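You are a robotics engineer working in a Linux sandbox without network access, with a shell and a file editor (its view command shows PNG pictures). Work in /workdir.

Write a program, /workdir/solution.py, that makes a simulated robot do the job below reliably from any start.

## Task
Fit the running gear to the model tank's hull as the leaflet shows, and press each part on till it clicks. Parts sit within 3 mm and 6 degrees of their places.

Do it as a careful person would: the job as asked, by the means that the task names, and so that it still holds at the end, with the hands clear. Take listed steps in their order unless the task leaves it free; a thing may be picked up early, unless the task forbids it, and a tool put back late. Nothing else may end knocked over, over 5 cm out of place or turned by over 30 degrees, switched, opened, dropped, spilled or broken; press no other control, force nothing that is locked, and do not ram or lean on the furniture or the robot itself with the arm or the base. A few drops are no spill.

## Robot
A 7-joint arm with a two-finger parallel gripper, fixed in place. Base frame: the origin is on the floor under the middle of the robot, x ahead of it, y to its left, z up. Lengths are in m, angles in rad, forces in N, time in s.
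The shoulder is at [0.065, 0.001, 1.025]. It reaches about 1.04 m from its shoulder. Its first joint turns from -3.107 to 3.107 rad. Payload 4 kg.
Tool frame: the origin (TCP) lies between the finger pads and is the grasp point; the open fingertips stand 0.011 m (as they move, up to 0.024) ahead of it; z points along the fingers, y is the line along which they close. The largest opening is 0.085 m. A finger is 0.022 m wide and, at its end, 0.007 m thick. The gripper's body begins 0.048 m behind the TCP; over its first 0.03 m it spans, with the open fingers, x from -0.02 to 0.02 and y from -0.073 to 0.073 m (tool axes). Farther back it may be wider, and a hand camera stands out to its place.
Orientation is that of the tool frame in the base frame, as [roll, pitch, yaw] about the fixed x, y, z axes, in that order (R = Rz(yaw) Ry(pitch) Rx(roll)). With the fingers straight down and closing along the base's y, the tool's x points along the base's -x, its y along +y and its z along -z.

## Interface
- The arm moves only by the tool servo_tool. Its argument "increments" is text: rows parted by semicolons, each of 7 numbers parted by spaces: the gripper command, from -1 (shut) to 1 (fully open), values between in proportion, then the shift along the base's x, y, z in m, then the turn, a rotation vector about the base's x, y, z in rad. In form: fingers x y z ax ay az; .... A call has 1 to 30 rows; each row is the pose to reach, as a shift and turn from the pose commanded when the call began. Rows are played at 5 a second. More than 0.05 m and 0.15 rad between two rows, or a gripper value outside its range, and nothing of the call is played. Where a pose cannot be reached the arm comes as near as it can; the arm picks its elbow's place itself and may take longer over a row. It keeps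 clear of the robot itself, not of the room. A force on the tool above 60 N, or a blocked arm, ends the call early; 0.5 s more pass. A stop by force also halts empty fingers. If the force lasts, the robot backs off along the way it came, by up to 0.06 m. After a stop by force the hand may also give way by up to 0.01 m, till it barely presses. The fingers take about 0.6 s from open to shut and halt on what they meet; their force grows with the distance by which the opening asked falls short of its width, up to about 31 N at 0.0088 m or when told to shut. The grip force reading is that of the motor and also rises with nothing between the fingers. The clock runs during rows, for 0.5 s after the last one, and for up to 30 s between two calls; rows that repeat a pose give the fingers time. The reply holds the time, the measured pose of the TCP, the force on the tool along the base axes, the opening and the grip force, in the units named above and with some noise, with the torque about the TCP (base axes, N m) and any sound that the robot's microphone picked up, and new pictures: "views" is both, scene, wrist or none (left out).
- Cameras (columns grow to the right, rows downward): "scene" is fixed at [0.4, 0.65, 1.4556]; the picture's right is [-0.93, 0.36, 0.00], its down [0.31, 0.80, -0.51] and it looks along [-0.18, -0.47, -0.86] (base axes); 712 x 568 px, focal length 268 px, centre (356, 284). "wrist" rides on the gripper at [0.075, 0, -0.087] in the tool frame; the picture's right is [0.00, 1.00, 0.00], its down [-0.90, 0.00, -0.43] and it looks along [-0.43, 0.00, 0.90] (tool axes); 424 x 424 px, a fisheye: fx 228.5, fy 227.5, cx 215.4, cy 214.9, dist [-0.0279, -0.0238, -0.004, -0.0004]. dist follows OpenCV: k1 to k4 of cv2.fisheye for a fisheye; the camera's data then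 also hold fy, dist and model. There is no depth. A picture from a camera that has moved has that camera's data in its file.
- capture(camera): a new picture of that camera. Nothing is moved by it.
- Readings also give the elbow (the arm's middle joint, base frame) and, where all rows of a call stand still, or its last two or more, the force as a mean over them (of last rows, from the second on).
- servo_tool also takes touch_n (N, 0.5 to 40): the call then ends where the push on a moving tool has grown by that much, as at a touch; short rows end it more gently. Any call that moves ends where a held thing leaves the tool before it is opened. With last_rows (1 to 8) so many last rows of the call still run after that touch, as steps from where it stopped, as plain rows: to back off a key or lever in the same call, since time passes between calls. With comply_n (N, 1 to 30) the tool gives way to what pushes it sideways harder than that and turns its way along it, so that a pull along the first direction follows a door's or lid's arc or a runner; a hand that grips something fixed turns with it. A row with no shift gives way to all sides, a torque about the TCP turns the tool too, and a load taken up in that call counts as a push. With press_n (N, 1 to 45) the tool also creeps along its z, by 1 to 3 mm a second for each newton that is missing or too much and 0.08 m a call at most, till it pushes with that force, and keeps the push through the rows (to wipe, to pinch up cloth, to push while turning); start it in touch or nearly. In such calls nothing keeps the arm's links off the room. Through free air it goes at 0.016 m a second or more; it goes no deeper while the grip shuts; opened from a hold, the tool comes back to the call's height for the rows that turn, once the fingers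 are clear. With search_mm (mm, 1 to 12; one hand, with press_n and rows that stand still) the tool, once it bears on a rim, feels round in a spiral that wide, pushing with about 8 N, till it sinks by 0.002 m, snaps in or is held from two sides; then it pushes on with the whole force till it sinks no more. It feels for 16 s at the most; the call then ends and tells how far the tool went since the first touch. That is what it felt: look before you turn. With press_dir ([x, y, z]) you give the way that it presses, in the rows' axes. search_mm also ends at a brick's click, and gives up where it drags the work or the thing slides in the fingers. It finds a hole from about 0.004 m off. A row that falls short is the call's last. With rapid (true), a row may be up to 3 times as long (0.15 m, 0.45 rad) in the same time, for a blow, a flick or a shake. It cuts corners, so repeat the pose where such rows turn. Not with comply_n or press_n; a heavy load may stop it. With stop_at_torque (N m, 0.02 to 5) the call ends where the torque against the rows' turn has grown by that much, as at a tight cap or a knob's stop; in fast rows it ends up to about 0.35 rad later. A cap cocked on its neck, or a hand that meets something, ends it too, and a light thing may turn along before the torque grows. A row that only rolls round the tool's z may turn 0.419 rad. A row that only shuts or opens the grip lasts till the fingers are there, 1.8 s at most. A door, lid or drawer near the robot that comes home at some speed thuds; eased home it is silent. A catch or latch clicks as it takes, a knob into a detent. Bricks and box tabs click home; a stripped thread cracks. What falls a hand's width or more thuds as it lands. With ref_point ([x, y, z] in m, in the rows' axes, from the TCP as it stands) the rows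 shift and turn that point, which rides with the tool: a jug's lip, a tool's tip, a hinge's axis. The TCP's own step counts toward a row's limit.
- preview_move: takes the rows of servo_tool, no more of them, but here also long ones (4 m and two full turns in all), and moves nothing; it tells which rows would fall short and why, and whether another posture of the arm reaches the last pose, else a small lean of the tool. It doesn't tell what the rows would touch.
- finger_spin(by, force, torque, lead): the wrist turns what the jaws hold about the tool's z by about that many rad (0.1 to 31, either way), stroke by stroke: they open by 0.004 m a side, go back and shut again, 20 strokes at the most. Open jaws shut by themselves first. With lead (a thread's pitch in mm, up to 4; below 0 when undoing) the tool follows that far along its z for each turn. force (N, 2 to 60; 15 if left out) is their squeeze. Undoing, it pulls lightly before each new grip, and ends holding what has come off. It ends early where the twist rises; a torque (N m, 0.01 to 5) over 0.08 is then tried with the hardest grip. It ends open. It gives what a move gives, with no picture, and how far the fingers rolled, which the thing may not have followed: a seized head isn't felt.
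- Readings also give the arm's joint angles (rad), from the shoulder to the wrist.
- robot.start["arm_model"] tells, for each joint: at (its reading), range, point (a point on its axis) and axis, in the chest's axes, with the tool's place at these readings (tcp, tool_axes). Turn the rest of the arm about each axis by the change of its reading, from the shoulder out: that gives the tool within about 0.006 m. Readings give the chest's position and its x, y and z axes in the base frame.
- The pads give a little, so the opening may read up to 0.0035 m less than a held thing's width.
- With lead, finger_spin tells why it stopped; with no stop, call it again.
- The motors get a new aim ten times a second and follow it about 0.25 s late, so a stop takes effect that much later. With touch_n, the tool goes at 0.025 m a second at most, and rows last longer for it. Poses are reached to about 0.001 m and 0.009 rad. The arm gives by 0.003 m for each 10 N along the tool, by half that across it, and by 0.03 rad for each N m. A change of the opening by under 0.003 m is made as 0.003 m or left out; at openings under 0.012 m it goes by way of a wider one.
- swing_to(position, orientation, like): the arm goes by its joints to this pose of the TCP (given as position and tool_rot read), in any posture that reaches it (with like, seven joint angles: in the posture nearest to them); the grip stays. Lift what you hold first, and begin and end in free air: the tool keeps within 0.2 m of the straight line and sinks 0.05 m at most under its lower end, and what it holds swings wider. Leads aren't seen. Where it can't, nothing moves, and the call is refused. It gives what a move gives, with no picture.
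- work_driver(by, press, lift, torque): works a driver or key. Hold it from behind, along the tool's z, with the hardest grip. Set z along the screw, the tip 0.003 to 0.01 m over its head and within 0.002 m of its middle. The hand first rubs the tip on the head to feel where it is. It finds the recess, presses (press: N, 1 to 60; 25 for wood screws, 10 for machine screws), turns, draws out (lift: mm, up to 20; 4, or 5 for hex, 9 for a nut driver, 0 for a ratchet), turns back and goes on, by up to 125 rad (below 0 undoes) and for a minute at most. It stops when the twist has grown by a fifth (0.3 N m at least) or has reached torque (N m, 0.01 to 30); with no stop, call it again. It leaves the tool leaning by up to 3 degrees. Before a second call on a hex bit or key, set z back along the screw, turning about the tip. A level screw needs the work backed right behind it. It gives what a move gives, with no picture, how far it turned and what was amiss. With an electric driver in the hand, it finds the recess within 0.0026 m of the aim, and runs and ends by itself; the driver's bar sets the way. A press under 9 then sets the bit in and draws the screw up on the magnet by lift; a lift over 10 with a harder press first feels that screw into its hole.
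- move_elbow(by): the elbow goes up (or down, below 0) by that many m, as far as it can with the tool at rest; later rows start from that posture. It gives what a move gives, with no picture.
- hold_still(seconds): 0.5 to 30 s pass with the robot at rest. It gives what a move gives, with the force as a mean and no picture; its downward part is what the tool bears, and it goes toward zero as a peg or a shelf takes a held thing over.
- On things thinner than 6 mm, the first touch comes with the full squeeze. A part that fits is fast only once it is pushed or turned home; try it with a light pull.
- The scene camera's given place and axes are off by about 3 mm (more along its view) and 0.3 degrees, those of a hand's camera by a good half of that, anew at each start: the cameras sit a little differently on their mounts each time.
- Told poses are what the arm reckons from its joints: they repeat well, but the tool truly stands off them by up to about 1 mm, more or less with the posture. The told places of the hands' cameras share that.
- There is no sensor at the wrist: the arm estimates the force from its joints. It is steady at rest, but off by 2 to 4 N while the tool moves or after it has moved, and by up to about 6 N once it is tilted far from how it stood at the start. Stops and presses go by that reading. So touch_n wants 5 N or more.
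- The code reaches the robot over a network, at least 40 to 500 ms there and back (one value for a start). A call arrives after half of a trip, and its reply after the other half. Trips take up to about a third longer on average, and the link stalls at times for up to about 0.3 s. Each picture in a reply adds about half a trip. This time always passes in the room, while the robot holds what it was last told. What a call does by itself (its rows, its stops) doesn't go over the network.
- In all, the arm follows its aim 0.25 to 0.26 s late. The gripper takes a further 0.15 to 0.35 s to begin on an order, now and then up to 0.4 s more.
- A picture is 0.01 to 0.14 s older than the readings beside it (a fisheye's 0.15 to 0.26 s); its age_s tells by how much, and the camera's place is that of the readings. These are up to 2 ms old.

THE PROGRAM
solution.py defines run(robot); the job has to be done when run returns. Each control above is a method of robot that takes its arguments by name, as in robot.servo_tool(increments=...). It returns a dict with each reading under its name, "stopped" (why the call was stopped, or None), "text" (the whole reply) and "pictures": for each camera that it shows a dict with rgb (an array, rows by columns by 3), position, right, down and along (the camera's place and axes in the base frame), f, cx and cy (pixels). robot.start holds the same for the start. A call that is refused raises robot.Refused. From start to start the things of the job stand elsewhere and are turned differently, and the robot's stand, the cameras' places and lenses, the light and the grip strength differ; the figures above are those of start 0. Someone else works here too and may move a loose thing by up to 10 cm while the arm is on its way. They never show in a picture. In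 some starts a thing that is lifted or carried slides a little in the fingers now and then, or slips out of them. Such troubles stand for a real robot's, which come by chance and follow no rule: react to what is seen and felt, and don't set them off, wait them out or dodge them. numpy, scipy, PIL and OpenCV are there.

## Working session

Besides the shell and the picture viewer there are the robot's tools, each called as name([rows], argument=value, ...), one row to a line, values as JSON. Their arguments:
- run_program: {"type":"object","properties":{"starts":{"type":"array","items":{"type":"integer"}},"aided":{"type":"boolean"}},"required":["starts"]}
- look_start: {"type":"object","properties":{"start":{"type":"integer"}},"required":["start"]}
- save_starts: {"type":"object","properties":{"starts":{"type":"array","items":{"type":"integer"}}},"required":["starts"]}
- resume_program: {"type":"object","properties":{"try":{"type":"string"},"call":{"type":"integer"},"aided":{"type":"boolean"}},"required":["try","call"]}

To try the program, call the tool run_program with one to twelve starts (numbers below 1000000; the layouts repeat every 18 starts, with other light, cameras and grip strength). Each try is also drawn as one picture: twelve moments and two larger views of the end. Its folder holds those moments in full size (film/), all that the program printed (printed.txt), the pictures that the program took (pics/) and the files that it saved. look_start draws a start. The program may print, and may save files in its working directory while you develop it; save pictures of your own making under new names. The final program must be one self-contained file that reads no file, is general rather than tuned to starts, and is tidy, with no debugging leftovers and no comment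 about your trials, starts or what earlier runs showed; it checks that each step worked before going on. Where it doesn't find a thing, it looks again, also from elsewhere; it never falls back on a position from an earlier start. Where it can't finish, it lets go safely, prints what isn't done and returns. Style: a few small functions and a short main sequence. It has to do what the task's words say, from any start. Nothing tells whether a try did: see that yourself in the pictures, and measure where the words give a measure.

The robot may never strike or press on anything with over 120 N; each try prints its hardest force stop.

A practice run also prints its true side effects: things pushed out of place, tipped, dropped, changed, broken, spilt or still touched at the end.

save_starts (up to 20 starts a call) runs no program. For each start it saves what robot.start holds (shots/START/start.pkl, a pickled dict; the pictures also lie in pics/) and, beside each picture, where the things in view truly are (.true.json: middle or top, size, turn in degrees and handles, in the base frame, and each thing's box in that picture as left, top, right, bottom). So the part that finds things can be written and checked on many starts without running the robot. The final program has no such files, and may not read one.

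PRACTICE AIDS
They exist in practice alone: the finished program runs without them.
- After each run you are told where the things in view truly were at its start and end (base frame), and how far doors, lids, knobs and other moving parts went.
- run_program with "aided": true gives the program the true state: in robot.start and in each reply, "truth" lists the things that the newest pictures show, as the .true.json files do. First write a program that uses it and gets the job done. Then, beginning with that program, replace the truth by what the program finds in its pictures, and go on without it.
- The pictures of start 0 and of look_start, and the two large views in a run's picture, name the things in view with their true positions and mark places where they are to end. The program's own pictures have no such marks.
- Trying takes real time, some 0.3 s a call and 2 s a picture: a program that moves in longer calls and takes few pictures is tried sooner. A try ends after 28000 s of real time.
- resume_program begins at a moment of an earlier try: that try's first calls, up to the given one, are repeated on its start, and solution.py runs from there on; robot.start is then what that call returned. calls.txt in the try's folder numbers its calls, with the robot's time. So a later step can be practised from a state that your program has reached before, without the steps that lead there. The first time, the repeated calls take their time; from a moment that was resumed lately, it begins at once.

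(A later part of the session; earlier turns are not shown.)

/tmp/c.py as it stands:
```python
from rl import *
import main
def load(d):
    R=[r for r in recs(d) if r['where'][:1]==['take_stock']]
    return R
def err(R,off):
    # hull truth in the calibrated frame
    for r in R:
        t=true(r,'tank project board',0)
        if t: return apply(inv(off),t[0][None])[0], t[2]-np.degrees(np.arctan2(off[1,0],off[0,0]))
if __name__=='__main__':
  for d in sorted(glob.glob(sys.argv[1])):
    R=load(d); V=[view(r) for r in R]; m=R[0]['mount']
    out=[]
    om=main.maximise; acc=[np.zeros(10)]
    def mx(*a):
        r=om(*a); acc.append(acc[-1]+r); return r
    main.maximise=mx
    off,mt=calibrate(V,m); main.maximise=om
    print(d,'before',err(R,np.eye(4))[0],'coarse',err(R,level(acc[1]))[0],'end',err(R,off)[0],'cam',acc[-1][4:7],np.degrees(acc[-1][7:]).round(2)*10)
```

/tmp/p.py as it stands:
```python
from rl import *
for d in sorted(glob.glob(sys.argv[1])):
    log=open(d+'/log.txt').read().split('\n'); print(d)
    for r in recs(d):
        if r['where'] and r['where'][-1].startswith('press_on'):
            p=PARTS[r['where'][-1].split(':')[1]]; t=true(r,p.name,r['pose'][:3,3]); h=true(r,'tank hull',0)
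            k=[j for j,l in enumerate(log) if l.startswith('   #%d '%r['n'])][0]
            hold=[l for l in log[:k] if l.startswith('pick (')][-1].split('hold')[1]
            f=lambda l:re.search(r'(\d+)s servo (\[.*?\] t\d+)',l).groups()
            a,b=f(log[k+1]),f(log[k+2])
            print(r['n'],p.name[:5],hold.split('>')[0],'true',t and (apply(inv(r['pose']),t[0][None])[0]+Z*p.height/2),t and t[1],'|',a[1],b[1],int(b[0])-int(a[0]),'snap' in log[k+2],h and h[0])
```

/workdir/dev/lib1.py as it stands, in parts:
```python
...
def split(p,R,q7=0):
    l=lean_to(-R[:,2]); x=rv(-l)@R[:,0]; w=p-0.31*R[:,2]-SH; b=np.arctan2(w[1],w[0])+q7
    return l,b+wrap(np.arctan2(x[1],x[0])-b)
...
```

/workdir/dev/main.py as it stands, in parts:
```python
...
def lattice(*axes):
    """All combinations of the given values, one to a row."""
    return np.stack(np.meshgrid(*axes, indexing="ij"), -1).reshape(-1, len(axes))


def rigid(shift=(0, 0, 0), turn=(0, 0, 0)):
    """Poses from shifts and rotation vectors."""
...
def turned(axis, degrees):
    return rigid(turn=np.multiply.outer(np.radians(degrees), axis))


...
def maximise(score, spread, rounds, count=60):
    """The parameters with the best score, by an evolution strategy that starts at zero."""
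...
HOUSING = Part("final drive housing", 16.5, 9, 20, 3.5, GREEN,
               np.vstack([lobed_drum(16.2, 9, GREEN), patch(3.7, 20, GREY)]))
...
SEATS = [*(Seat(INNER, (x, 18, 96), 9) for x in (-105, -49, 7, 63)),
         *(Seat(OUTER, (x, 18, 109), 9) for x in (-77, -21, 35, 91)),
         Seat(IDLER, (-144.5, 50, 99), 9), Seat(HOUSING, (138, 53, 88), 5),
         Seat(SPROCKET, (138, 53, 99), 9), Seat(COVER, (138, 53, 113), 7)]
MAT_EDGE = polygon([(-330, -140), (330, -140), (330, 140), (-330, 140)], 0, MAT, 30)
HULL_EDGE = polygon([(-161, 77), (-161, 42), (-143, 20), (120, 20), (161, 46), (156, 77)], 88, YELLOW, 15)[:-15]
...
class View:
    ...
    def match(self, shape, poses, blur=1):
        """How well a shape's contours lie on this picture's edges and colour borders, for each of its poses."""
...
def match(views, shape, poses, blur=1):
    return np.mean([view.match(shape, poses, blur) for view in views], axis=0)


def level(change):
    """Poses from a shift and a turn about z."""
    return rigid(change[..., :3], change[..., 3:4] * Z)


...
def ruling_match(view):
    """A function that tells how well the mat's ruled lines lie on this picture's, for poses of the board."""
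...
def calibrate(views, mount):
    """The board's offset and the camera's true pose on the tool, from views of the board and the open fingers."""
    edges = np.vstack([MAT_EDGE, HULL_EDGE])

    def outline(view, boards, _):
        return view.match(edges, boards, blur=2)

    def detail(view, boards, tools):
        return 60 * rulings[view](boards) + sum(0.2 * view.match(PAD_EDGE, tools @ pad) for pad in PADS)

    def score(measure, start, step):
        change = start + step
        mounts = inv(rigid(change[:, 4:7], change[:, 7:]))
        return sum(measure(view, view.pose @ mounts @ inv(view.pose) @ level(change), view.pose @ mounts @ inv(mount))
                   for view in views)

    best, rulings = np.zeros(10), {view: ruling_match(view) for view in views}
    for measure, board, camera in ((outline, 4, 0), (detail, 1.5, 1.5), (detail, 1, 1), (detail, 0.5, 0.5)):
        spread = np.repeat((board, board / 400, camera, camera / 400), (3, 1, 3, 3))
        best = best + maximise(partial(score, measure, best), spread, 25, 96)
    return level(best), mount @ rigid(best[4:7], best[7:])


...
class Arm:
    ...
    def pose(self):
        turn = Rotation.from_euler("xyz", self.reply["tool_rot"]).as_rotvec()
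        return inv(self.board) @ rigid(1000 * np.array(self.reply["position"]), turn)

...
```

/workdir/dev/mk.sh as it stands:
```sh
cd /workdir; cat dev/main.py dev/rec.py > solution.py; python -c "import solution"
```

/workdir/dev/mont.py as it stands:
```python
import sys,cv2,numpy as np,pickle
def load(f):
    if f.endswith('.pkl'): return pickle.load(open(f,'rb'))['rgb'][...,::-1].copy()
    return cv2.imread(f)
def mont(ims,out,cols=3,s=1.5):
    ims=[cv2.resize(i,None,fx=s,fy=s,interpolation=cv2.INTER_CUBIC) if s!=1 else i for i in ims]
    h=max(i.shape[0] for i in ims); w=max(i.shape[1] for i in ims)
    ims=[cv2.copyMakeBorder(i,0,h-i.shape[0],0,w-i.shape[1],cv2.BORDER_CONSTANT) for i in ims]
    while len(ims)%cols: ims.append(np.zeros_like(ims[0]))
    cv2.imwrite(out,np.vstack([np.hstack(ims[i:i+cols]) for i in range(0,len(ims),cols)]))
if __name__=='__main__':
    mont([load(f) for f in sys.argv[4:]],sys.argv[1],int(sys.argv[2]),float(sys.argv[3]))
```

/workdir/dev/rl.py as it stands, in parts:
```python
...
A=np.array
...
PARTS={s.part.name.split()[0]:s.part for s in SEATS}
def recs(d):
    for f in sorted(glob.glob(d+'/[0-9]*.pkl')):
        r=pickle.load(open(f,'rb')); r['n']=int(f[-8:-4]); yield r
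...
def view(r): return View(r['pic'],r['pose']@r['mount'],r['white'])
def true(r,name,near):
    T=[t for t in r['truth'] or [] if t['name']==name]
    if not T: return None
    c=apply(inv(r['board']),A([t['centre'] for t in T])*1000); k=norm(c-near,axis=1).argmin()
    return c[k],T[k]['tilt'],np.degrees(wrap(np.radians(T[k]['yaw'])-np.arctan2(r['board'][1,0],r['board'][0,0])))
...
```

```bash
cd /workdir && python - <<'EOF'
s=open('dev/main.py').read()
def rep(a,b):
    global s
    assert s.count(a)==1,(s.count(a),a)
    s=s.replace(a,b)
rep('''    for measure, board, camera in ((outline, 4, 0), (detail, 1.5, 1.5), (detail, 1, 1), (detail, 0.5, 0.5)):
        spread = np.repeat((board, board / 400, camera, camera / 400), (3, 1, 3, 3))
        best = best + maximise(partial(score, measure, best), spread, 25, 96)
''','''    hops = np.pad(lattice(*2 * [np.arange(-10, 11, 2.5)]), ((0, 0), (0, 8)))
    for measure, board, camera in ((outline, 4, 0), (detail, 1.5, 1.5), (detail, 1, 1), (detail, 0.5, 0.5)):
        best += hops[np.argmax(score(outline, best, hops) + score(detail, best, hops))]
        spread = np.repeat((board, board / 400, camera, camera / 400), (3, 1, 3, 3))
        best += maximise(partial(score, measure, best), spread, 25, 96)
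''')
open('dev/main.py','w').write(s)
EOF
cat > /tmp/c2.py <<'EOF'
from c import *
rng=np.random.default_rng(int(sys.argv[2]))
for d in sorted(glob.glob(sys.argv[1])):
    R=load(d); m=R[0]['mount']; out=[]
    for k in range(2):
        P=level(rng.normal(size=4)*[4,4,3,.012]*(k>0 or sys.argv[2]!='0'))
        V=[view(r) for r in R]
        for v in V: v.pose=inv(P)@v.pose
        off,mt=calibrate(V,m); out.append(err(R,P@off)[0])
    for v in V: v.pose=inv(off)@v.pose@inv(m)@mt
    H=rigid(A([(0,0,0),(5,0,0),(0,5,0),(10,0,0),(-10,0,0),(0,10,0),(0,-10,0)]))
    print(d[5:],*out,'outl',sum(v.match(np.vstack([MAT_EDGE,HULL_EDGE]),H,2) for v in V),'rul',sum(60*ruling_match(v)(H) for v in V)[:4],flush=True)
EOF
(PYTHONPATH=/tmp dev/py /tmp/c2.py 'runs/00[78]*' 0 > /tmp/o0 &  PYTHONPATH=/tmp dev/py /tmp/c2.py 'runs/00[78]*' 1 > /tmp/o1; wait); cat /tmp/o0; cut -c1-50 /tmp/o1
```

```text
Traceback (most recent call last):
  File "/tmp/c2.py", line 1, in <module>
    from c import *
  File "/tmp/c.py", line 1, in <module>
    from rl import *
  File "/workdir/dev/rl.py", line 3, in <module>
    from main import *
  File "/workdir/dev/main.py", line 10, in <module>
    import cv2
ModuleNotFoundError: No module named 'cv2'
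Traceback (most recent call last):
  File "/tmp/c2.py", line 1, in <module>
    from c import *
  File "/tmp/c.py", line 1, in <module>
    from rl import *
  File "/workdir/dev/rl.py", line 3, in <module>
    from main import *
  File "/workdir/dev/main.py", line 10, in <module>
    import cv2
ModuleNotFoundError: No module named 'cv2'
```

```bash
cd /workdir && cat > dev/lg <<'EOF'
#!/bin/sh
# lg dir from to : compact log between call numbers
awk -v a=$2 -v b=$3 '/^   #/{n=substr($1,2)+0} n>=a&&n<=b' /workdir/runs/$1/log.txt | sed 's/press_n search_mm press_dir/SEARCH/; s/press_n press_dir/PRESS/; s/  */ /g; s/; the commanded pose.*\(one\|got\)//; s/the force on the tool changed by as much as was asked/touch/; s/ servo//; s/\[ /[/g; s/ \]/]/g' | cut -c1-190
EOF
chmod +x dev/lg; grep -n "TROUBLE\|recognise.*housing\|press_on.*False" runs/008_start3/log.txt | cut -c1-200; grep -B1 "recognise.*housing" runs/008_start3/log.txt | grep '#' | cut -c1-10
```

```text
302:recognise (1.0) final drive housing [ -2.  -61.6  10. ] t0>106 h25 s0.67 TRUE [ -2.4 -62.1  10.9] t0 yaw25
307:pick TROUBLE the hand fell short of its aim (stopped in row 1: the arm was blocked (arm near the robot's body); the commanded pose is now the measured one)
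331:recognise (0.9) final drive housing [ -1.9 -61.1  10.1] t0>111 h25 s0.67 TRUE [ -2.4 -62.1  10.9] t0 yaw25
357:recognise (0.9) final drive housing [  91.2 -109.5   10. ] t0>7 h9 s0.67 TRUE [  91.  -110.2   10.9] t0 yaw9
378:press_on (0.1) False
394:recognise (0.9) final drive housing [259.8  39.1  10. ] t0>-21 h-11 s0.66 TRUE [259.2  38.4  10.9] t0 yaw-10
415:press_on (0.1) False
431:recognise (1.2) final drive housing [259.2  39.7  10. ] t0>-98 h-11 s0.67 TRUE [258.5  39.1  10.9] t0 yaw-11
452:press_on (0.1) False
461:fit TROUBLE the final drive housing would not go on
   #227 40
   #252 45
   #270 48
   #298 53
   #326 58
```

```bash
cd /workdir && (dev/py /tmp/c2.py 'runs/00[78]*' 0 > /tmp/o0 &  dev/py /tmp/c2.py 'runs/00[78]*' 1 > /tmp/o1; wait); cat /tmp/o0; cut -c1-50 /tmp/o1
```

```text
007_start0 [-0.3  0.9  1.4] [-0.3  0.9  1.3] outl [3.5 2.7 2.7 2.3 2.2 2.1 2.1] rul [6.5 2.7 2.  5.7]
007_start17 [-0.2  0.4  1.3] [-0.2  0.4  1.2] outl [3.5 2.8 2.8 2.5 2.4 2.2 2.3] rul [6.4 2.6 2.1 5.8]
007_start8 [0.1 0.9 1.7] [0.1 0.9 1.7] outl [3.8 3.  3.  2.6 2.6 2.4 2.4] rul [6.9 3.3 1.8 6.2]
008_start10 [ 0.1 -0.2  1.2] [ 0.1 -0.2  1.2] outl [3.9 3.  3.1 2.7 2.5 2.5 2.5] rul [8.3 3.8 2.7 7.6]
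008_start11 [-0.5 -4.5 -1.5] [-0.5  5.5 -1.5] outl [3.2 2.7 3.2 2.3 2.3 3.1 2.4] rul [6.9 3.  1.9 6.2]
008_start12 [-0.   0.5  1.4] [-0.   0.5  1.4] outl [3.4 2.7 2.7 2.3 2.3 2.1 2.1] rul [5.7 2.3 1.6 5.2]
008_start13 [-0.6  0.6  0.6] [-0.6  0.6  0.6] outl [3.7 2.7 2.8 2.4 2.4 2.2 2.2] rul [9.1 4.4 3.  8.4]
008_start14 [-5.2 -4.6 -7.6] [-0.2  5.4 -0.4] outl [3.4 2.7 3.2 2.3 2.2 3.1 2.3] rul [7.3 3.2 2.2 6.6]
008_start16 [-0.1  0.2  1.4] [-0.1  0.2  1.4] outl [3.7 2.8 2.9 2.5 2.5 2.4 2.3] rul [8.1 3.5 2.6 7.3]
008_start2 [-1.1  0.2  1. ] [-1.1  0.2  1. ] outl [3.6 2.8 2.9 2.5 2.4 2.3 2.2] rul [7.4 3.2 2.3 6.7]
008_start3 [-0.3 -0.6  1.9] [-0.3 -0.6  1.8] outl [3.8 2.8 3.  2.5 2.6 2.4 2.4] rul [7.7 3.2 2.4 6.9]
008_start4 [-0.3  0.3  1. ] [-0.3  0.3  1. ] outl [4.  3.1 3.2 2.8 2.8 2.5 2.5] rul [10.7  5.3  3.7  9.7]
008_start6 [5.2 0.9 0.9] [5.2 0.9 0.8] outl [3.1 2.8 2.4 2.9 2.5 1.9 1.8] rul [9.1 4.3 2.8 8.3]
008_start7 [ 0.7 -0.1  1.4] [ 0.7 -0.1  1.5] outl [4.  3.  3.2 2.6 2.5 2.6 2.6] rul [10.1  4.8  3.3  9.2]
008_start9 [-0.4  0.4  0.6] [-0.4  0.4  0.6] outl [3.6 2.8 2.9 2.5 2.4 2.3 2.2] rul [8.1 3.6 2.6 7.3]
007_start0 [-0.3  0.9  1.3] [-0.4  0.9  1.4] outl 
007_start17 [-0.3  0.4  1.2] [-0.2  0.4  1.2] outl
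007_start8 [0.1 0.9 1.7] [0.1 0.9 1.7] outl [3.8 3
008_start10 [ 0.1 -0.3  1.1] [ 0.1 -0.2  1.1] outl
008_start11 [-0.5 -4.5 -1.5] [-0.5  5.4 -1.5] outl
008_start12 [-0.   0.5  1.4] [-0.   0.5  1.4] outl
008_start13 [-0.6  0.6  0.5] [-0.6  0.6  0.6] outl
008_start14 [-5.3 -4.6 -7.8] [-5.2 -4.6 -7.5] outl
008_start16 [-0.1  0.2  1.3] [-0.1  0.1  1.3] outl
008_start2 [-1.1  0.2  1. ] [-1.1  0.2  0.9] outl 
008_start3 [-0.3 -0.6  1.8] [-0.3 -0.6  1.9] outl 
008_start4 [-0.3  0.2  0.9] [-0.3  0.2  0.9] outl 
008_start6 [5.2 0.9 1.1] [5.2 0.9 0.9] outl [3.1 2
008_start7 [ 0.6 -0.1  1.5] [ 0.6 -0.1  1.5] outl 
008_start9 [-0.4  0.3  0.6] [-0.4  0.4  0.6] outl 
```

```bash
cd /workdir && dev/lg 008_start3 227 231; dev/lg 008_start3 252 286;  dev/py /tmp/p.py runs/008_start3 | tail -3
```

```text
 #227 407s [-123.3 -159.8 165.1] t0>90 h0 w85.1 f[0.4 -2.1 -0.4] views q [0.2 0.8 -2.]
recognise (1.0) final drive housing [-2. -61.6 10.] t0>106 h25 s0.67 TRUE [-2.4 -62.1 10.9] t0 yaw25
shows (0.0) True [-2. -61.6 10.] t0>106 h25 s0.67
choose (0.8) [-5.5 -65.2 27.2] t36>-145 h35 cost 16.7 strain 0.1 overlap 0.0
 #228 412s [-17.3 -73.2 165.5] t36>-145 h35 w44.5 f[-0.2 -1.9 -0.7] q [0.3 0.8 -2.2]
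 #229 413s [-17. -73.7 158.9] t36>-145 h35 w44.5 f[-0.5 -1.1 -0.2] touch_n stopped in row 1: the arm was blocked (arm near the robot's body) q [0.3 0.8 -2.2]
pick TROUBLE the hand fell short of its aim (stopped in row 1: the arm was blocked (arm near the robot's body))
 #230 413s [-17.1 -74. 164.6] t36>-145 h35 w44.5 f[0.1 -1.1 -0.7] q [0.3 0.8 -2.2]
 #231 419s [-219.8 100. 164.5] t0>22 h-180 w84.7 f[-1.2 -2.1 1.] q [-0.6 1.3 0.9]
 #252 453s [-122.6 -160.3 164.5] t0>-58 h-0 w84.7 f[1.4 -1.2 0.1] views q [-0.1 0.8 -2.1]
recognise (0.9) final drive housing [-1.9 -61.1 10.1] t0>111 h25 s0.67 TRUE [-2.4 -62.1 10.9] t0 yaw25
shows (0.0) True [-1.9 -61.1 10.1] t0>111 h25 s0.67
choose (0.8) [-5.5 -64.6 27.2] t36>-145 h36 cost 16.7 strain 0.1 overlap 0.3
 #253 457s [-17.1 -72.2 165.7] t36>-145 h36 w44.5 f[0.1 -2. -0.6] q [0. 0.9 -2.3]
 #254 462s [-16.8 -73.3 45.6] t36>-145 h35 w44.5 f[0.7 -1.2 1.3] touch_n q [0.2 0.6 -2.7]
 #255 463s [-17. -73.2 46.] t36>-145 h35 w44.5 f[0.8 -1.1 1.5] views q [0.2 0.6 -2.7]
shows (0.0) True [-3.5 -62.7 10.1] t0>-20 h27 s0.59
 #256 465s [-7.4 -65.8 27.5] t36>-143 h37 w44.5 f[0.1 -1.7 0.4] touch_n q [0.2 0.5 -2.8]
 #257 467s [-7.4 -65.8 27.8] t36>-143 h37 w32.9 f[0.4 -1.6 1.] q [0.2 0.5 -2.8]
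 #258 467s [-6.9 -66.4 52.7] t36>-143 h37 w32.9 f[1.2 -2.1 -0.5] q [0.2 0.5 -2.7]
pick (3.4) hold [-8. 0. 28.4] t36>-180 h12
choose (0.0) None
choose (0.1) [85.1 -113.8 27.7] t36>-160 h20 cost 0.0 strain 0.0 overlap 0.0
 #259 469s [-7.6 -66.7 164.8] t36>-143 h37 w32.9 f[-1.5 -1.9 -0.6] q [0.1 0.8 -2.2]
 #260 470s [85.4 -113.4 164.5] t36>-160 h20 w32.9 f[-0.3 -1.9 -0.2] q [0.2 0.8 -2.3]
 #261 476s [85.4 -114.1 28.3] t36>-160 h20 w32.9 f[-0.2 -2.7 0.1] touch_n q [0.4 0.4 -2.9]
 #262 477s [85.4 -114. 28.4] t36>-160 h20 w41.6 f[-0.2 -2.6 0.2] q [0.4 0.4 -2.9]
 #263 478s [85.1 -113.3 53.9] t36>-160 h20 w41.6 f[0.2 -2.6 -0.8] q [0.4 0.5 -2.8]
lay_down (0.1) None
 #264 479s [85.6 -113.8 164.6] t36>-160 h20 w41.6 f[-0.5 -2.2 -0.9] q [0.2 0.8 -2.3]
 #265 482s [129.6 -109.6 164.1] t0>-164 h-0 w85.1 f[0.4 -1. 0.] q [0.2 0.8 -1.2]
 #266 482s [129.4 -109.7 164.3] t0>169 h-0 w85.1 f[0. -0.9 0.2] views q [0.2 0.8 -1.2]
 #267 484s [-30.6 -20.5 165.] t0>12 h0 w84.7 f[1. -1.5 -0.9] q [0.1 0.9 -1.7]
 #268 485s [-30.1 -20.7 165.3] t0>-22 h0 w85.1 f[0.9 -1.6 -0.8] views q [0.1 0.9 -1.7]
 #269 487s [-30.3 -210.7 165.4] t0>-90 h0 w85.1 f[0.6 -0.3 -0.6] q [0.1 0.8 -1.9]
 #270 488s [-30.4 -210. 165.3] t0>90 h-0 w85.1 f[0.5 -0.1 -0.7] views q [0.1 0.8 -1.9]
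recognise (0.9) final drive housing [91.2 -109.5 10.] t0>7 h9 s0.67 TRUE [91. -110.2 10.9] t0 yaw9
shows (0.0) True [91.2 -109.5 10.] t0>7 h9 s0.67
choose (0.0) [96.4 -108.6 27.4] t0>7 h-1 cost 0.1 strain 0.0 overlap 0.0
 #271 491s [96.1 -108.5 165.3] t0>-43 h-1 w44.1 f[0.3 -1.4 0.7] q [0.3 0.8 -1.3]
 #272 497s [96.8 -107.8 51.2] t0>89 h-1 w44.1 f[-0.9 -1.3 0.6] touch_n q [0.2 0.5 -1.2]
 #273 498s [96.7 -108. 51.] t0>89 h-1 w44.1 f[-0.8 -1.3 0.7] views q [0.2 0.5 -1.2]
shows (0.0) True [90.6 -110. 10.2] t1>67 h10 s0.65
 #274 500s [95.9 -109.2 27.3] t0>89 h-1 w44.1 f[-0.4 -1.1 -0.7] touch_n q [0.2 0.4 -1.1]
 #275 502s [95.7 -109. 27.3] t0>90 h-0 w32.9 f[0.3 -1.4 -0.5] q [0.2 0.4 -1.1]
 #276 502s [95.6 -109.5 53.5] t0>90 h-0 w32.9 f[-0.1 -0.3 -0.5] q [0.2 0.5 -1.2]
pick (1.5) hold [0.1 0. 27.1] t0>129 h-10
choose (0.0) [137.8 52.9 115.1] t0>-139 h-10 cost 0.5 strain 0.0 overlap 0.4
 #277 504s [95.8 -108.9 164.5] t0>90 h-0 w32.9 f[0.4 -0.5 -1.5] q [0.3 0.8 -1.3]
 #278 506s [138. 52.9 164.] t0>-148 h-10 w32.9 f[0.3 -1.7 -0.7] q [0.3 1.1 -1.4]
 #279 506s [137.3 53. 133.1] t0>-137 h-10 w32.9 f[-1.1 -1. -0.9] q [0.3 1. -1.4]
 #280 507s [137.3 52.8 133.2] t0>-137 h-10 w32.9 f[-1. -0.9 -0.8] views q [0.3 1. -1.4]
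 #281 508s [138.1 52.4 122.9] t0>-142 h-10 w32.9 f[-0.4 -1. -0.4] touch_n q [0.3 0.9 -1.4]
 #282 510s [137.3 53.4 116.8] t0>-142 h-10 w32.9 f[0.3 -0.2 1.5] touch_n stopped in row 1: touch q [0.3 0.9 -1.4]
 #283 511s [137.4 53.2 116.3] t1>-100 h-10 w32.9 f[-4. -2.9 17.1] PRESS q [0.3 0.9 -1.4]
 #284 513s [138. 53.2 116.3] t1>-95 h-10 w32.9 f[-6.4 -4.5 24.3] PRESS q [0.3 0.9 -1.4]
 #285 515s [138. 53.1 116.1] t1>-93 h-10 w32.9 f[-8.9 -6.1 31.3] PRESS q [0.3 0.9 -1.3]
press_on (0.1) False
choose (0.1) [264.3 38.1 27.2] t0>70 h-20 cost 0.1 strain 0.0 overlap 0.0
 #286 516s [138.1 53.3 148.7] t1>-147 h-10 w32.9 f[-0.5 -1. -0.9] q [0.3 1. -1.4]
280 final  [ 0.1  0.  27.1] t0 true [-5.3  1.3 26.3] 1 | [138.1  52.4 122.9] t0 [137.3  53.4 116.8] t0 2 False [-0.3 46.1 58.9]
308 final  [-0.  0. 27.] t0 true [-5.2  0.6 26.5] 1 | [138.4  53.1 122.9] t0 [137.9  53.6 116.8] t0 1 False [-0.3 46.1 58.9]
336 final  [ 0.8  0.  27.4] t0 true [-4.1  1.1 26.7] 1 | [137.6  53.1 123.5] t1 [136.9  53.6 116.9] t0 1 False [-0.3 46.1 58.9]
```

```bash
cd /workdir && cat > /tmp/p.py <<'EOF'
from rl import *
want=sys.argv[2:] 
for d in sorted(glob.glob(sys.argv[1])):
    log=open(d+'/log.txt').read().split('\n')
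    for r in recs(d):
        if r['where'] and r['where'][-1].startswith('press_on'):
            key=r['where'][-1].split(':')[1]
            if want and key not in want: continue
            p=PARTS[key]; t=true(r,p.name,r['pose'][:3,3]); h=true(r,'tank hull',0)
            k=[j for j,l in enumerate(log) if l.startswith('   #%d '%r['n'])][0]
            hold=[l for l in log[:k] if l.startswith('pick (')][-1].split('hold')[1]
            hz=float(hold.split(']')[0].split()[-1]); out=[]
            for l in log[k+2:]:
                if not l.startswith('   #'): break
                z=float(re.search(r'servo \[(.*?)\]',l).group(1).split()[2]); f=re.search(r' f\[(.*?)\]',l).group(1).split()
                out.append('%s%.1f/%.0f%s'%('S' if 'search' in l else 'P' if 'press_n' in l else 't',z-hz,float(f[2]),'!' if 'snap' in l else ''))
            H=t and inv(r['pose'])@rigid(t[0])@turned(Z,t[2])@rigid((5.3*(p is HOUSING),0,-p.height/2))
            print(d[14:],r['n'],key,hold.split('>')[0],'true',t and H[:3,3],t and t[1],t and p is HOUSING and 'yaw%.0f'%t[2] or '','|',*out,h and '%s %.0f'%(h[0][:2],h[2]))
EOF
dev/py /tmp/p.py 'runs/008*' final drive sprocket idler| sort -k3,3 -s | sed 's/  */ /g'
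```

```text
10 367 drive [-0.6 0. 24.2] t0 true [ 0. 0.2 24.7] 3 | t106.6/-1 S98.6/0! [ 0.1 46.4] 0
11 293 drive [-0.2 0. 24.1] t0 true [-0.3 0.3 24.3] 1 | t106.6/0 S100.2/10 P99.0/16! [ 0.3 46.3] 0
12 366 drive [ 0.1 0. 24.6] t0 true [ 1. -0.4 24.7] 2 | t107.1/1 S100.4/10 P99.5/18! [-0. 46.5] -0
13 311 drive [-0.1 0. 24.5] t0 true [-0.1 -0.1 26.2] 2 | t107.8/2 S99.8/2! [ 0.1 46.5] 0
14 330 drive [-0.2 0. 24.1] t0 true [ 0.7 -0.1 24.2] 1 | t101.1/1 P99.6/18! [-0.3 45.6] 0
2 321 drive [-0.2 0. 24. ] t0 true [-0.4 -0.2 24.8] 2 | t105.8/-1 S100.7/4 P100.4/18 P97.6/23! [-1.2 46.2] 0
4 312 drive [-0.1 0. 24. ] t0 true [ 0.7 -0.6 24.6] 1 | t100.8/1 P99.3/18! [ 0.4 46.2] 0
9 344 drive [ 0.7 0. 23.7] t3 true [ 1.1 -0.2 25. ] 2 | t108.3/0 S98.4/-0! [-0.4 46.4] 0
10 287 final [-0.2 0. 27.2] t0 true [-0. -0. 26.7] 2 yaw0 | t89.3/2 P88.5/17 P88.4/25 P88.4/31 [ 0.1 46.4] 0
10 315 final [-0.4 0. 27.1] t0 true [ 0.2 -0.2 26.8] 0 yaw0 | t89.6/2 P89.2/19 P89.1/25 P88.8/32 [ 0.1 46.4] 0
10 343 final [ 0.2 0. 27.7] t0 true [-0.8 -0.4 27.5] 0 yaw1 | t89.1/2 P88.7/18 P88.1/25! [ 0.1 46.4] 0
11 252 final [ 0.3 0. 27.5] t0 true [ 0.5 0.4 28.8] 5 yaw-1 | t90.2/4 P88.9/18! [ 0.3 46.3] 0
12 261 final [ 0.3 0. 26.5] t0 true [ 0.3 -0.1 26. ] 1 yaw-1 | t90.2/2 P89.8/19 P89.6/26 P89.5/32 [-0. 46.5] -0
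12 289 final [-0.2 0. 26.6] t0 true [ 0.3 -0. 25.9] 1 yaw-0 | t90.1/5 P89.7/17 P89.4/26 P89.3/32 [-0. 46.5] -0
12 317 final [-0.1 0. 27.9] t0 true [-0.3 -0.2 27.7] 0 yaw-0 | t89.3/2 P88.4/17! [-0. 46.5] -0
13 288 final [-0.1 0. 27.2] t0 true [ 0.1 0.4 28. ] 0 yaw0 | t89.3/-1 P88.2/18! [ 0.1 46.5] 0
14 261 final [ 0.4 0. 26.8] t0 true [ 1.1 0.7 25.8] 1 yaw0 | t89.8/0 P89.3/17 P88.5/26 P88.4/32 [-0.3 45.6] 0
14 289 final [-0.6 0. 27.7] t0 true [ 0.2 0.1 27.3] 0 yaw0 | t89.3/3 P88.2/18! [-0.3 45.6] 0
16 243 final [ 0.6 0. 26.9] t0 true [ 0.8 0.3 26.4] 1 yaw0 | t89.8/2 P89.4/18 P89.3/24 P89.0/32 [-0.1 46.2] 0
16 315 final [ 0.2 0. 27.8] t0 true [-0.2 -0.2 28. ] 1 yaw-1 | t89.6/3 P88.3/18! [-0.1 46.2] 0
2 242 final [ 0.1 0. 27.3] t0 true [-0.6 0.3 27.7] 2 yaw0 | t89.4/-0 P89.1/18 P88.9/24 P88.5/32 [-1.2 46.2] 0
2 270 final [-0.5 0. 27.5] t0 true [-1.6 -0.2 27.5] 1 yaw0 | t89.5/3 P89.2/19 P89.1/24 P88.4/32! [-1.2 46.2] 0
3 280 final [ 0.1 0. 27.1] t0 true [-0.2 0.5 26.3] 1 yaw0 | t89.7/2 P89.2/17 P89.2/24 P89.0/31 [-0.3 46.1] 0
3 308 final [-0. 0. 27.] t0 true [-0. -0.3 26.5] 1 yaw-1 | t89.8/4 P89.4/17 P89.1/24 P89.0/31 [-0.3 46.1] 0
3 336 final [ 0.8 0. 27.4] t0 true [ 1.1 0.1 26.7] 1 yaw1 | t89.5/4 P89.2/19 P89.1/24 P89.0/33 [-0.3 46.1] 0
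4 260 final [ 0.9 0. 27.3] t0 true [ 1.2 -0.3 27. ] 2 yaw0 | t88.8/2 P88.4/18 P88.6/24 P88.5/32 [-0.3 46.9] 0
4 288 final [-0.1 0. 27.2] t0 true [ 0.4 -0.4 27.3] 0 yaw0 | t89.2/2 P88.9/17 P88.1/25! [ 0.4 46.2] 0
7 261 final [ 0. 0. 27.2] t0 true [-1.2 0.3 27.3] 1 yaw-0 | t89.8/2 P89.0/18 P88.5/26! [ 0.7 46.5] -0
9 248 final [ 0.3 0. 27. ] t0 true [ 1.1 -0.2 26.9] 3 yaw2 | t89.3/2 P88.8/18 P88.8/24 P88.8/32 [-0.4 45.4] 0
9 276 final [ 0.3 0. 27.5] t0 true [ 0.7 -0.1 27.9] 1 yaw0 | t89.4/0 P88.9/18 P88.1/24! [-0.4 46.4] 0
10 263 idler [-0.3 0. 25.4] t0 true [ 0.4 0.2 25.5] 3 | t101.0/3 P99.4/18 P88.3/19! [ 0.1 46.4] 0
11 228 idler [-0.1 0. 25.6] t0 true [ 0.4 -0.2 26.2] 2 | t100.9/5 P99.9/18 P94.3/25! [ 0.3 46.3] 0
12 238 idler [-0.4 0. 25.3] t0 true [ 0.8 -0.1 25.4] 4 | t101.1/5 P98.6/16! [-0. 46.5] -0
13 248 idler [ 0.2 0. 25.6] t0 true [ 0.2 0.4 25.5] 1 | t105.1/0 S98.9/1! [ 0.1 46.5] 0
14 239 idler [-0.3 0. 25. ] t0 true [ 0.5 -0.4 25.6] 1 | t104.9/0 S99.4/0! [-1. 46.3] 0
16 221 idler [ 0. 0. 25.5] t0 true [ 1.4 0.4 25. ] 3 | t105.3/1 S99.3/2! [-0.1 46.2] 0
2 220 idler [-0.6 0. 26.3] t6 true [ 1. 0. 27.] 1 | t105.4/0 S99.3/0! [-1.2 46.2] 0
3 214 idler [ 0.9 0. 25.4] t0 true [ 0.9 0.5 24.1] 3 | t100.4/3 P98.2/18! [-0.3 46.1] 0
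4 237 idler [ 0.3 0. 25.6] t0 true [ 0.9 0.4 26.3] 1 | t100.7/2 P99.0/17! [-0.3 46.9] 0
7 220 idler [-0.2 0. 25.2] t0 true [-0.9 -0.1 25.5] 2 | t101.3/4 P99.4/17! [ 0.7 46.5] -0
9 223 idler [ 0. 0. 26.] t0 true [ 0.6 0.3 26.9] 3 | t106.0/-1 S99.8/9 P99.3/19 P89.3/16! [-0.4 46.4] 0
10 389 sprocket [ 0.4 0. 26.7] t0 true [-0.3 -0.4 26.3] 1 | t114.1/2 P113.1/17! [ 0.1 46.4] 0
11 335 sprocket [-0.6 0. 26.9] t0 true [ 0. 0.1 26.9] 0 | t114.6/2 P113.3/18! [ 0.3 46.3] 0
12 390 sprocket [ 0.3 0. 27.7] t9 true [ 1.4 -0. 27.7] 4 | t119.8/2 S113.4/2! [-0. 44.5] -1
13 333 sprocket [-4.9 0. 27.4] t0 true [-5.1 0.2 27.6] 0 | t114.1/2 P112.7/19! [ 0.1 46.5] 0
14 353 sprocket [ 4.7 0. 27.9] t0 true [ 4.8 0.3 28.1] 1 | t114.9/2 P113.6/18! [-0.3 45.6] 0
2 346 sprocket [ 0.1 0. 26.8] t0 true [-0.5 -0.7 28.7] 1 | t121.2/0 S114.9/0! [-0.2 44.2] -1
4 335 sprocket [-0.4 0. 27.3] t0 true [-0.9 0.2 27.4] 1 | t114.5/1 P113.1/18! [ 0.4 46.2] 0
9 367 sprocket [ 1. 0. 27.6] t12 true [ 2. 0. 28.7] 8 | t118.4/0 S113.5/2! [-0.4 46.4] 0
```

```bash
cd /workdir && cat > /tmp/q.py <<'EOF'
from rl import *
S={}
for d in sorted(glob.glob(sys.argv[1])):
    if d.endswith('008_start6'): continue
    log=open(d+'/log.txt').read().split('\n'); row=[]
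    for r in recs(d):
        if r['where'] and r['where'][-1].startswith('press_on'):
            key=r['where'][-1].split(':')[1]
            p=PARTS[key]; t=true(r,p.name,r['pose'][:3,3]); h=true(r,'tank hull',0)
            k=[j for j,l in enumerate(log) if l.startswith('   #%d '%r['n'])][0]
            hold=A([float(x) for x in [l for l in log[:k] if l.startswith('pick (')][-1].split('[')[1].split(']')[0].split()])
            H=inv(r['pose'])@rigid(t[0])@turned(Z,t[2])@rigid((5.3*(p is HOUSING),0,-p.height/2))
            L=[]
            for l in log[k+2:]:
                if not l.startswith('   #'): break
                L.append(l)
            e=H[:3,3]-hold; row.append('%s%.0f,%.0f/%d%s'%(key[0],e[0],e[2],t[1],'S'*any('search' in l for l in L)+'+'*max(0,sum('press_n press' in l for l in L)-1)))
            if not any('search' in l for l in L):
                x=A([float(x) for x in re.search(r'servo \[(.*?)\]',L[-1]).group(1).split()])
                x=x+r['pose'][:3,:3]@hold; s=min([s for s in SEATS if s.part is p],key=lambda s:norm(s.place-x)); S.setdefault(key,[]).append(x-s.place)
    print(d[14:],' '.join(row).replace('-0','0'))
for k,v in S.items(): print(k,len(v),np.mean(v,0),np.std(v,0))
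EOF
dev/py /tmp/q.py 'runs/008*'; dev/lg 008_start2 322 326;dev/lg 008_start13 249 251; dev/lg 008_start16 222 224; dev/lg 008_start9 345 347
```

```text
10 i1,0/3+ i1,-1/1S+ i0,0/0S++ i0,-1/1++ o0,-1/1+ o0,0/1+ o0,-1/1S o0,-1/0 i1,0/3+ f0,0/2++ f1,0/0++ f-1,0/0+ d1,1/3S s-1,0/1
11 i1,0/2+ i1,-1/1S+ i1,0/2S+ i1,-1/2+ o1,0/0S o1,5/0S++ o0,0/2 o0,-1/3 i1,1/2+ f0,1/5 d0,0/1S s1,0/0
12 i1,-1/1 i0,0/2S i1,-1/1S i1,0/1 o1,0/0S o0,-1/0 o1,0/1S o0,0/2+ i1,0/4 f0,0/1++ f0,-1/1++ f0,0/0 d1,0/2S s1,0/4S
13 i0,0/1+ i1,1/1 i0,0/1 i0,1/3S o0,0/2 o1,1/1S+ o0,0/0S+ o0,0/0+ i0,0/1S f0,1/0 d0,2/2S s0,0/0
14 i0,-1/2 i0,0/2 i1,0/1+ i0,0/1S o0,-1/1+ o0,0/1+ o1,0/1 o0,0/1 i1,1/1S f1,-1/1++ f1,0/0 d1,0/1 s0,0/1
16 i0,-1/3S i0,0/1S+ i1,0/1S i0,0/1S o0,-1/0+ o0,-1/1+ o-1,-1/1+ o0,-1/2 i1,-1/3S f0,0/1++ f0,0/1
2 i-1,0/2+ i-1,-1/0 i1,3/0S i-1,0/3 o1,0/4 o1,0/3 o-1,0/2 o0,0/2S i2,1/1S f-1,0/2++ f-1,0/1++ d0,1/2S+ s-1,2/1S
3 i1,-1/1S i1,-1/1S i0,-1/2S i1,-1/0S o0,-1/2 o-1,-1/2S o0,-2/1S o-1,-1/2S i0,-1/3 f0,-1/1++ f0,-1/1++ f0,-1/1++
4 i0,0/0+ i0,0/2 i0,0/2S i0,1/1 o0,0/2 o1,0/2 o0,0/1S+ o0,-1/1 i1,1/1 f0,0/2++ f1,0/0+ d1,1/1 s0,0/1
7 i1,2/1 i1,0/1 i1,-1/0+ i1,-1/0S o0,-1/0 o1,-1/1 o1,-1/1 o0,-1/3 i-1,0/2 f-1,0/1+
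9 i0,0/1S+ i1,1/2S i1,0/0+ i1,0/2S+ o1,0/2 o0,1/1 o0,0/1S+ o1,0/0S i1,1/3S+ f1,0/3++ f0,0/1+ d0,1/2S s1,1/8S
inner 22 [-0.6  0.2 -2.7] [0.3 0.2 2.8]
outer 30 [-0.1  0.3 -0.9] [0.4 0.2 1.4]
idler 6 [-0.3  0.3 -2.7] [0.7 0.2 4. ]
final 22 [0.1 0.8 0.6] [0.4 0.3 0.4]
sprocket 5 [-0.3  1.1  0.2] [0.5 0.3 0.3]
drive 2 [0.4 0.7 0.4] [0.2 0.1 0.1]
 #322 622s [138.1 53.3 134.8] t0>142 h0 w44.7 f[-1.2 0.4 0.3] touch_n q [0.4 1.3 -1.2]
 #323 624s [137.5 53.8 129.8] t0>90 h0 w44.7 f[-0.1 -0.4 -1.2] touch_n stopped in row 1: touch q [0.4 1.3 -1.2]
 #324 641s [137.6 48.4 124.7] t1>-143 h-1 w44.7 f[5.1 -10.1 4.5] SEARCH [-0.0052, 0.0, -0.0001] q [0.4 1.2 -1.2]
 #325 643s [137.5 48.4 124.4] t1>-135 h-1 w44.7 f[0. -8.8 18.] PRESS q [0.4 1.2 -1.2]
 #326 645s [136.9 48.7 121.6] t1>-138 h-1 w44.7 f[-0.3 -6.7 23.3] PRESS snap q [0.4 1.2 -1.2]
press_on (0.1) True
 #249 514s [-145. 49.5 136.2] t0>-42 h0 w36.7 f[-1.8 -1. 0.2] touch_n q [1.1 1.4 -1.4]
 #250 515s [-144.8 50.5 130.7] t0>114 h0 w36.7 f[0. 0.1 0.4] touch_n stopped in row 1: touch q [1.1 1.4 -1.4]
 #251 524s [-144.1 50. 124.5] t1>-50 h0 w36.7 f[-2. 1.2 0.7] SEARCH stopped in row 10: it sank and bears again, or is held from two sides snap [0.0, -0.0003, -0.0012] q [1.1 1.4 -1.4]
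press_on (0.1) True
 #222 398s [-144.5 50. 137.] t0>-131 h-180 w36.9 f[1. -0.7 0.8] touch_n q [-0.4 1.1 1.1]
 #223 400s [-143.3 50.7 130.8] t0>-147 h180 w36.9 f[-0.1 -2. 1.2] touch_n stopped in row 1: touch q [-0.4 1.1 1.]
 #224 408s [-142.8 48.5 124.8] t2>-68 h-180 w36.9 f[1.5 0.2 1.6] SEARCH stopped in row 10: it sank and bears again, or is held from two sides snap [-0.0019, -0.0006, -0.0012] q [-0.4 1. 1.]
press_on (0.1) True
 #345 639s [139.1 52.4 134.2] t3>2 h-0 w44.8 f[0. 1.4 0.7] touch_n q [0.4 0.9 -1.2]
 #346 640s [139.1 52.9 132.] t3>-2 h-0 w44.8 f[-0.8 -1. 0.] touch_n stopped in row 1: touch q [0.4 0.9 -1.2]
 #347 644s [137.8 54.9 122.1] t4>-2 h0 w44.4 f[-1.4 0. -0.1] SEARCH stopped in row 10: it sank and bears again, or is held from two sides snap [0.002, 0.0012, -0.0097] q [0.3 0.9 -1.2]
press_on (0.1) True
```

```bash
cd /workdir && dev/lg 008_start7 273 284; grep -n "drive\|moved" -A1 runs/008_start16/log.txt | grep -v '#\|--' | cut -c1-150; grep -h "shows.*False" runs/008*/log.txt; grep -B4 -A1 "pick TROUBLE" runs/008_start13/log.txt | sed 's/  */ /g' | cut -c1-250
```

```text
 #273 473s [18.5 -210. 165.4] t0>-90 h-180 w85.3 f[-1.1 1.2 -0.5] views q [0.1 0.8 1.5]
 #274 475s [18.7 -43.8 163.8] t0>-90 h-180 w85.3 f[-2.2 0.1 -0.1] q [0.1 1. 1.6]
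 #275 476s [18.7 -44.1 164.2] t0>-90 h-180 w85.3 f[-2.4 0.2 0.1] views q [0.1 1. 1.6]
recognise (1.5) drive sprocket [-105.5 -146.1 8.2] t22>-90 h-4 s0.47 TRUE [-104.2 -147. 7.5] t27 yaw89
shows (0.0) True [-105.5 -146.1 8.2] t22>-90 h-4 s0.47
choose (0.1) [-104.8 -150.9 21.7] t20>-84 h-136 cost 0.8 strain 0.0 overlap 0.0
 #276 481s [-103.6 -159.3 165.3] t20>-84 h-136 w56.4 f[-1. 0.1 -0.8] q [-0.1 0.4 1.5]
 #277 486s [-103.8 -158.6 44.5] t20>-85 h-136 w56.4 f[-2.5 -0.6 -0.8] touch_n q [0.6 -0.2 1.1]
 #278 487s [-103.9 -158.7 44.5] t20>-85 h-136 w56.4 f[-2.3 -0.5 -0.5] views q [0.6 -0.2 1.1]
shows (0.0) True [-104.5 -147.1 8.] t28>-93 h-4 s0.49
 #279 491s [-104.2 -152.9 20.9] t25>-89 h-137 w56.4 f[-0.6 0.8 -1.3] touch_n q [0.1 -0.4 2.2]
 #280 493s [-104.3 -152.8 21.2] t26>-89 h-137 w44.8 f[-1.4 1.2 -1.9] q [0.1 -0.4 2.2]
 #281 495s [-103.2 -153.2 45.4] t26>-89 h-137 w44.8 f[-1.8 -0.5 -0.7] q [0.2 -0.3 2.3]
pick (2.2) hold [-0.2 0. 24.3] t3>180 h-130
choose (0.0) [139.2 53. 123.3] t3>0 h-180 cost 0.0 strain 0.0 overlap 0.0
 #282 497s [-103.8 -152.9 95.5] t26>-89 h-137 w44.8 f[-0.9 -0.1 -1.3] q [0.4 -0.1 3.]
 #283 498s [-103.8 -152.9 95.5] t26>-89 h-137 w44.8 f[-0.9 -0.1 -1.3] q [0.4 -0.1 3.]
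 #284 499s [-103.8 -152.9 95.5] t26>-89 h-137 w44.8 f[-0.9 -0.1 -1.3] q [0.4 -0.1 3.]
308:recognise (0.9) final drive housing [-213.3  -90.2   10.1] t0>-27 h7 s0.69 TRUE [-213.   -91.    10.4] t0 yaw8
309-shows (0.0) True [-213.3  -90.2   10.1] t0>-27 h7 s0.69
345:recognise (1.0) final drive housing [258.7  39.5  10. ] t0>-20 h-10 s0.70 TRUE [258.9  39.3  10.4] t0 yaw-10
346-shows (0.0) True [258.7  39.5  10. ] t0>-20 h-10 s0.70
352:pick TROUBLE it has moved
376:recognise (0.9) final drive housing [171.5   1.6  10. ] t0>-37 h-4 s0.64 TRUE [171.9   2.3  10.4] t0 yaw-6
377-shows (0.0) True [171.5   1.6  10. ] t0>-37 h-4 s0.64
402:recognise (0.7) final drive housing [229.4 -61.8  10. ] t0>64 h-21 s0.70 TRUE [229.9 -60.7  10.4] t0 yaw-21
403-shows (0.0) True [229.4 -61.8  10. ] t0>64 h-21 s0.70
433:recognise (1.4) drive sprocket [-106.5 -122.2   11. ] t3>-146 h-135 s0.52 TRUE [-107.  -121.9   10.4] t0 yaw-95
434-shows (0.0) True [-106.5 -122.2   11. ] t3>-146 h-135 s0.52
440:pick TROUBLE it has moved
464:recognise (1.4) drive sprocket [-106.9 -121.9   10.5] t1>-116 h-180 s0.52 TRUE [-107.  -121.9   10.4] t0 yaw-95
465-shows (0.0) True [-106.9 -121.9   10.5] t1>-116 h-180 s0.52
471:pick TROUBLE it has moved
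495:recognise (1.2) drive sprocket [-106.8 -122.    10.7] t2>-155 h-179 s0.51 TRUE [-107.  -121.9   10.4] t0 yaw-95
496-shows (0.0) True [-106.8 -122.    10.7] t2>-155 h-179 s0.51
502:pick TROUBLE it has moved
526:recognise (1.2) drive sprocket [-107.1 -122.1   10.4] t1>-107 h-179 s0.51 TRUE [-107.  -121.9   10.4] t0 yaw-95
527-shows (0.0) True [-107.1 -122.1   10.4] t1>-107 h-179 s0.51
533:pick TROUBLE it has moved
557:recognise (1.2) drive sprocket [-106.9 -121.9   10.4] t1>-135 h-180 s0.53 TRUE [-107.  -121.9   10.4] t0 yaw-95
558-shows (0.0) True [-106.9 -121.9   10.4] t1>-135 h-180 s0.53
564:pick TROUBLE it has moved
565:fit TROUBLE the drive sprocket would not go on
shows (0.0) False [237.2 -81.8  10.6] t2>-168 h-45 s0.28
shows (0.0) False [258.6  39.5  10. ] t0>-27 h-11 s0.09
shows (0.0) False [-106.5 -122.2   10.8] t2>8 h-135 s0.27
shows (0.0) False [-106.8 -122.3   10. ] t0>5 h-180 s0.25
shows (0.0) False [-107.1 -122.3   10.3] t1>25 h-179 s0.27
shows (0.0) False [-107.1 -122.4   10.2] t1>-37 h-179 s0.27
shows (0.0) False [-106.9 -122.1   10.1] t0>-1 h-180 s0.29
shows (0.0) False [ 202.7 -152.     6.1] t21>-91 h-177 s0.30
shows (0.0) False [  90.8 -109.1   10.1] t0>-0 h45 s0.32
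 #213 433s servo [-347.3 -45.9 163.8] t0>167 h-0 w85.3 f[0.4 0.3 2. ] q [ 0.1 1.3 -2.3]
 #214 434s servo [-347.2 -45.7 164.6] t0>-142 h-0 w85.3 f[0.2 0.4 1. ] views q [ 0.1 1.3 -2.3]
 #215 438s servo [-346.8 -197.3 164.7] t0>-17 h-0 w85.3 f[-0.9 0.7 -1.4] stopped in row 5: the arm was blocked (arm near the robot's body); the commanded pose is now the measured one q [ 0.7 1.2 -2.2]
inspect TROUBLE the hand fell short of its aim (stopped in row 5: the arm was blocked (arm near the robot's body); the commanded pose is now the measured one)
pick TROUBLE the hand fell short of its aim (stopped in row 5: the arm was blocked (arm near the robot's body); the commanded pose is now the measured one)
 #216 438s servo [-346.6 -196.3 164.3] t0>-17 h-0 w85.3 f[ 0. -0.7 -0.6] stopped in row 1: the arm was blocked (arm near the robot's body); the commanded pose is now the measured one q [ 0.7 1.2 -2.2]
survey TROUBLE the hand fell short of its aim (stopped in row 1: the arm was blocked (arm near the robot's body); the commanded pose is now the measured one)
pick TROUBLE the hand fell short of its aim (stopped in row 1: the arm was blocked (arm near the robot's body); the commanded pose is now the measured one)
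 #217 444s servo [-219.9 100.2 164.5] t0>-169 h180 w85.3 f[-1. 1.2 -0.2] q [-0. 1.5 1.1]
```

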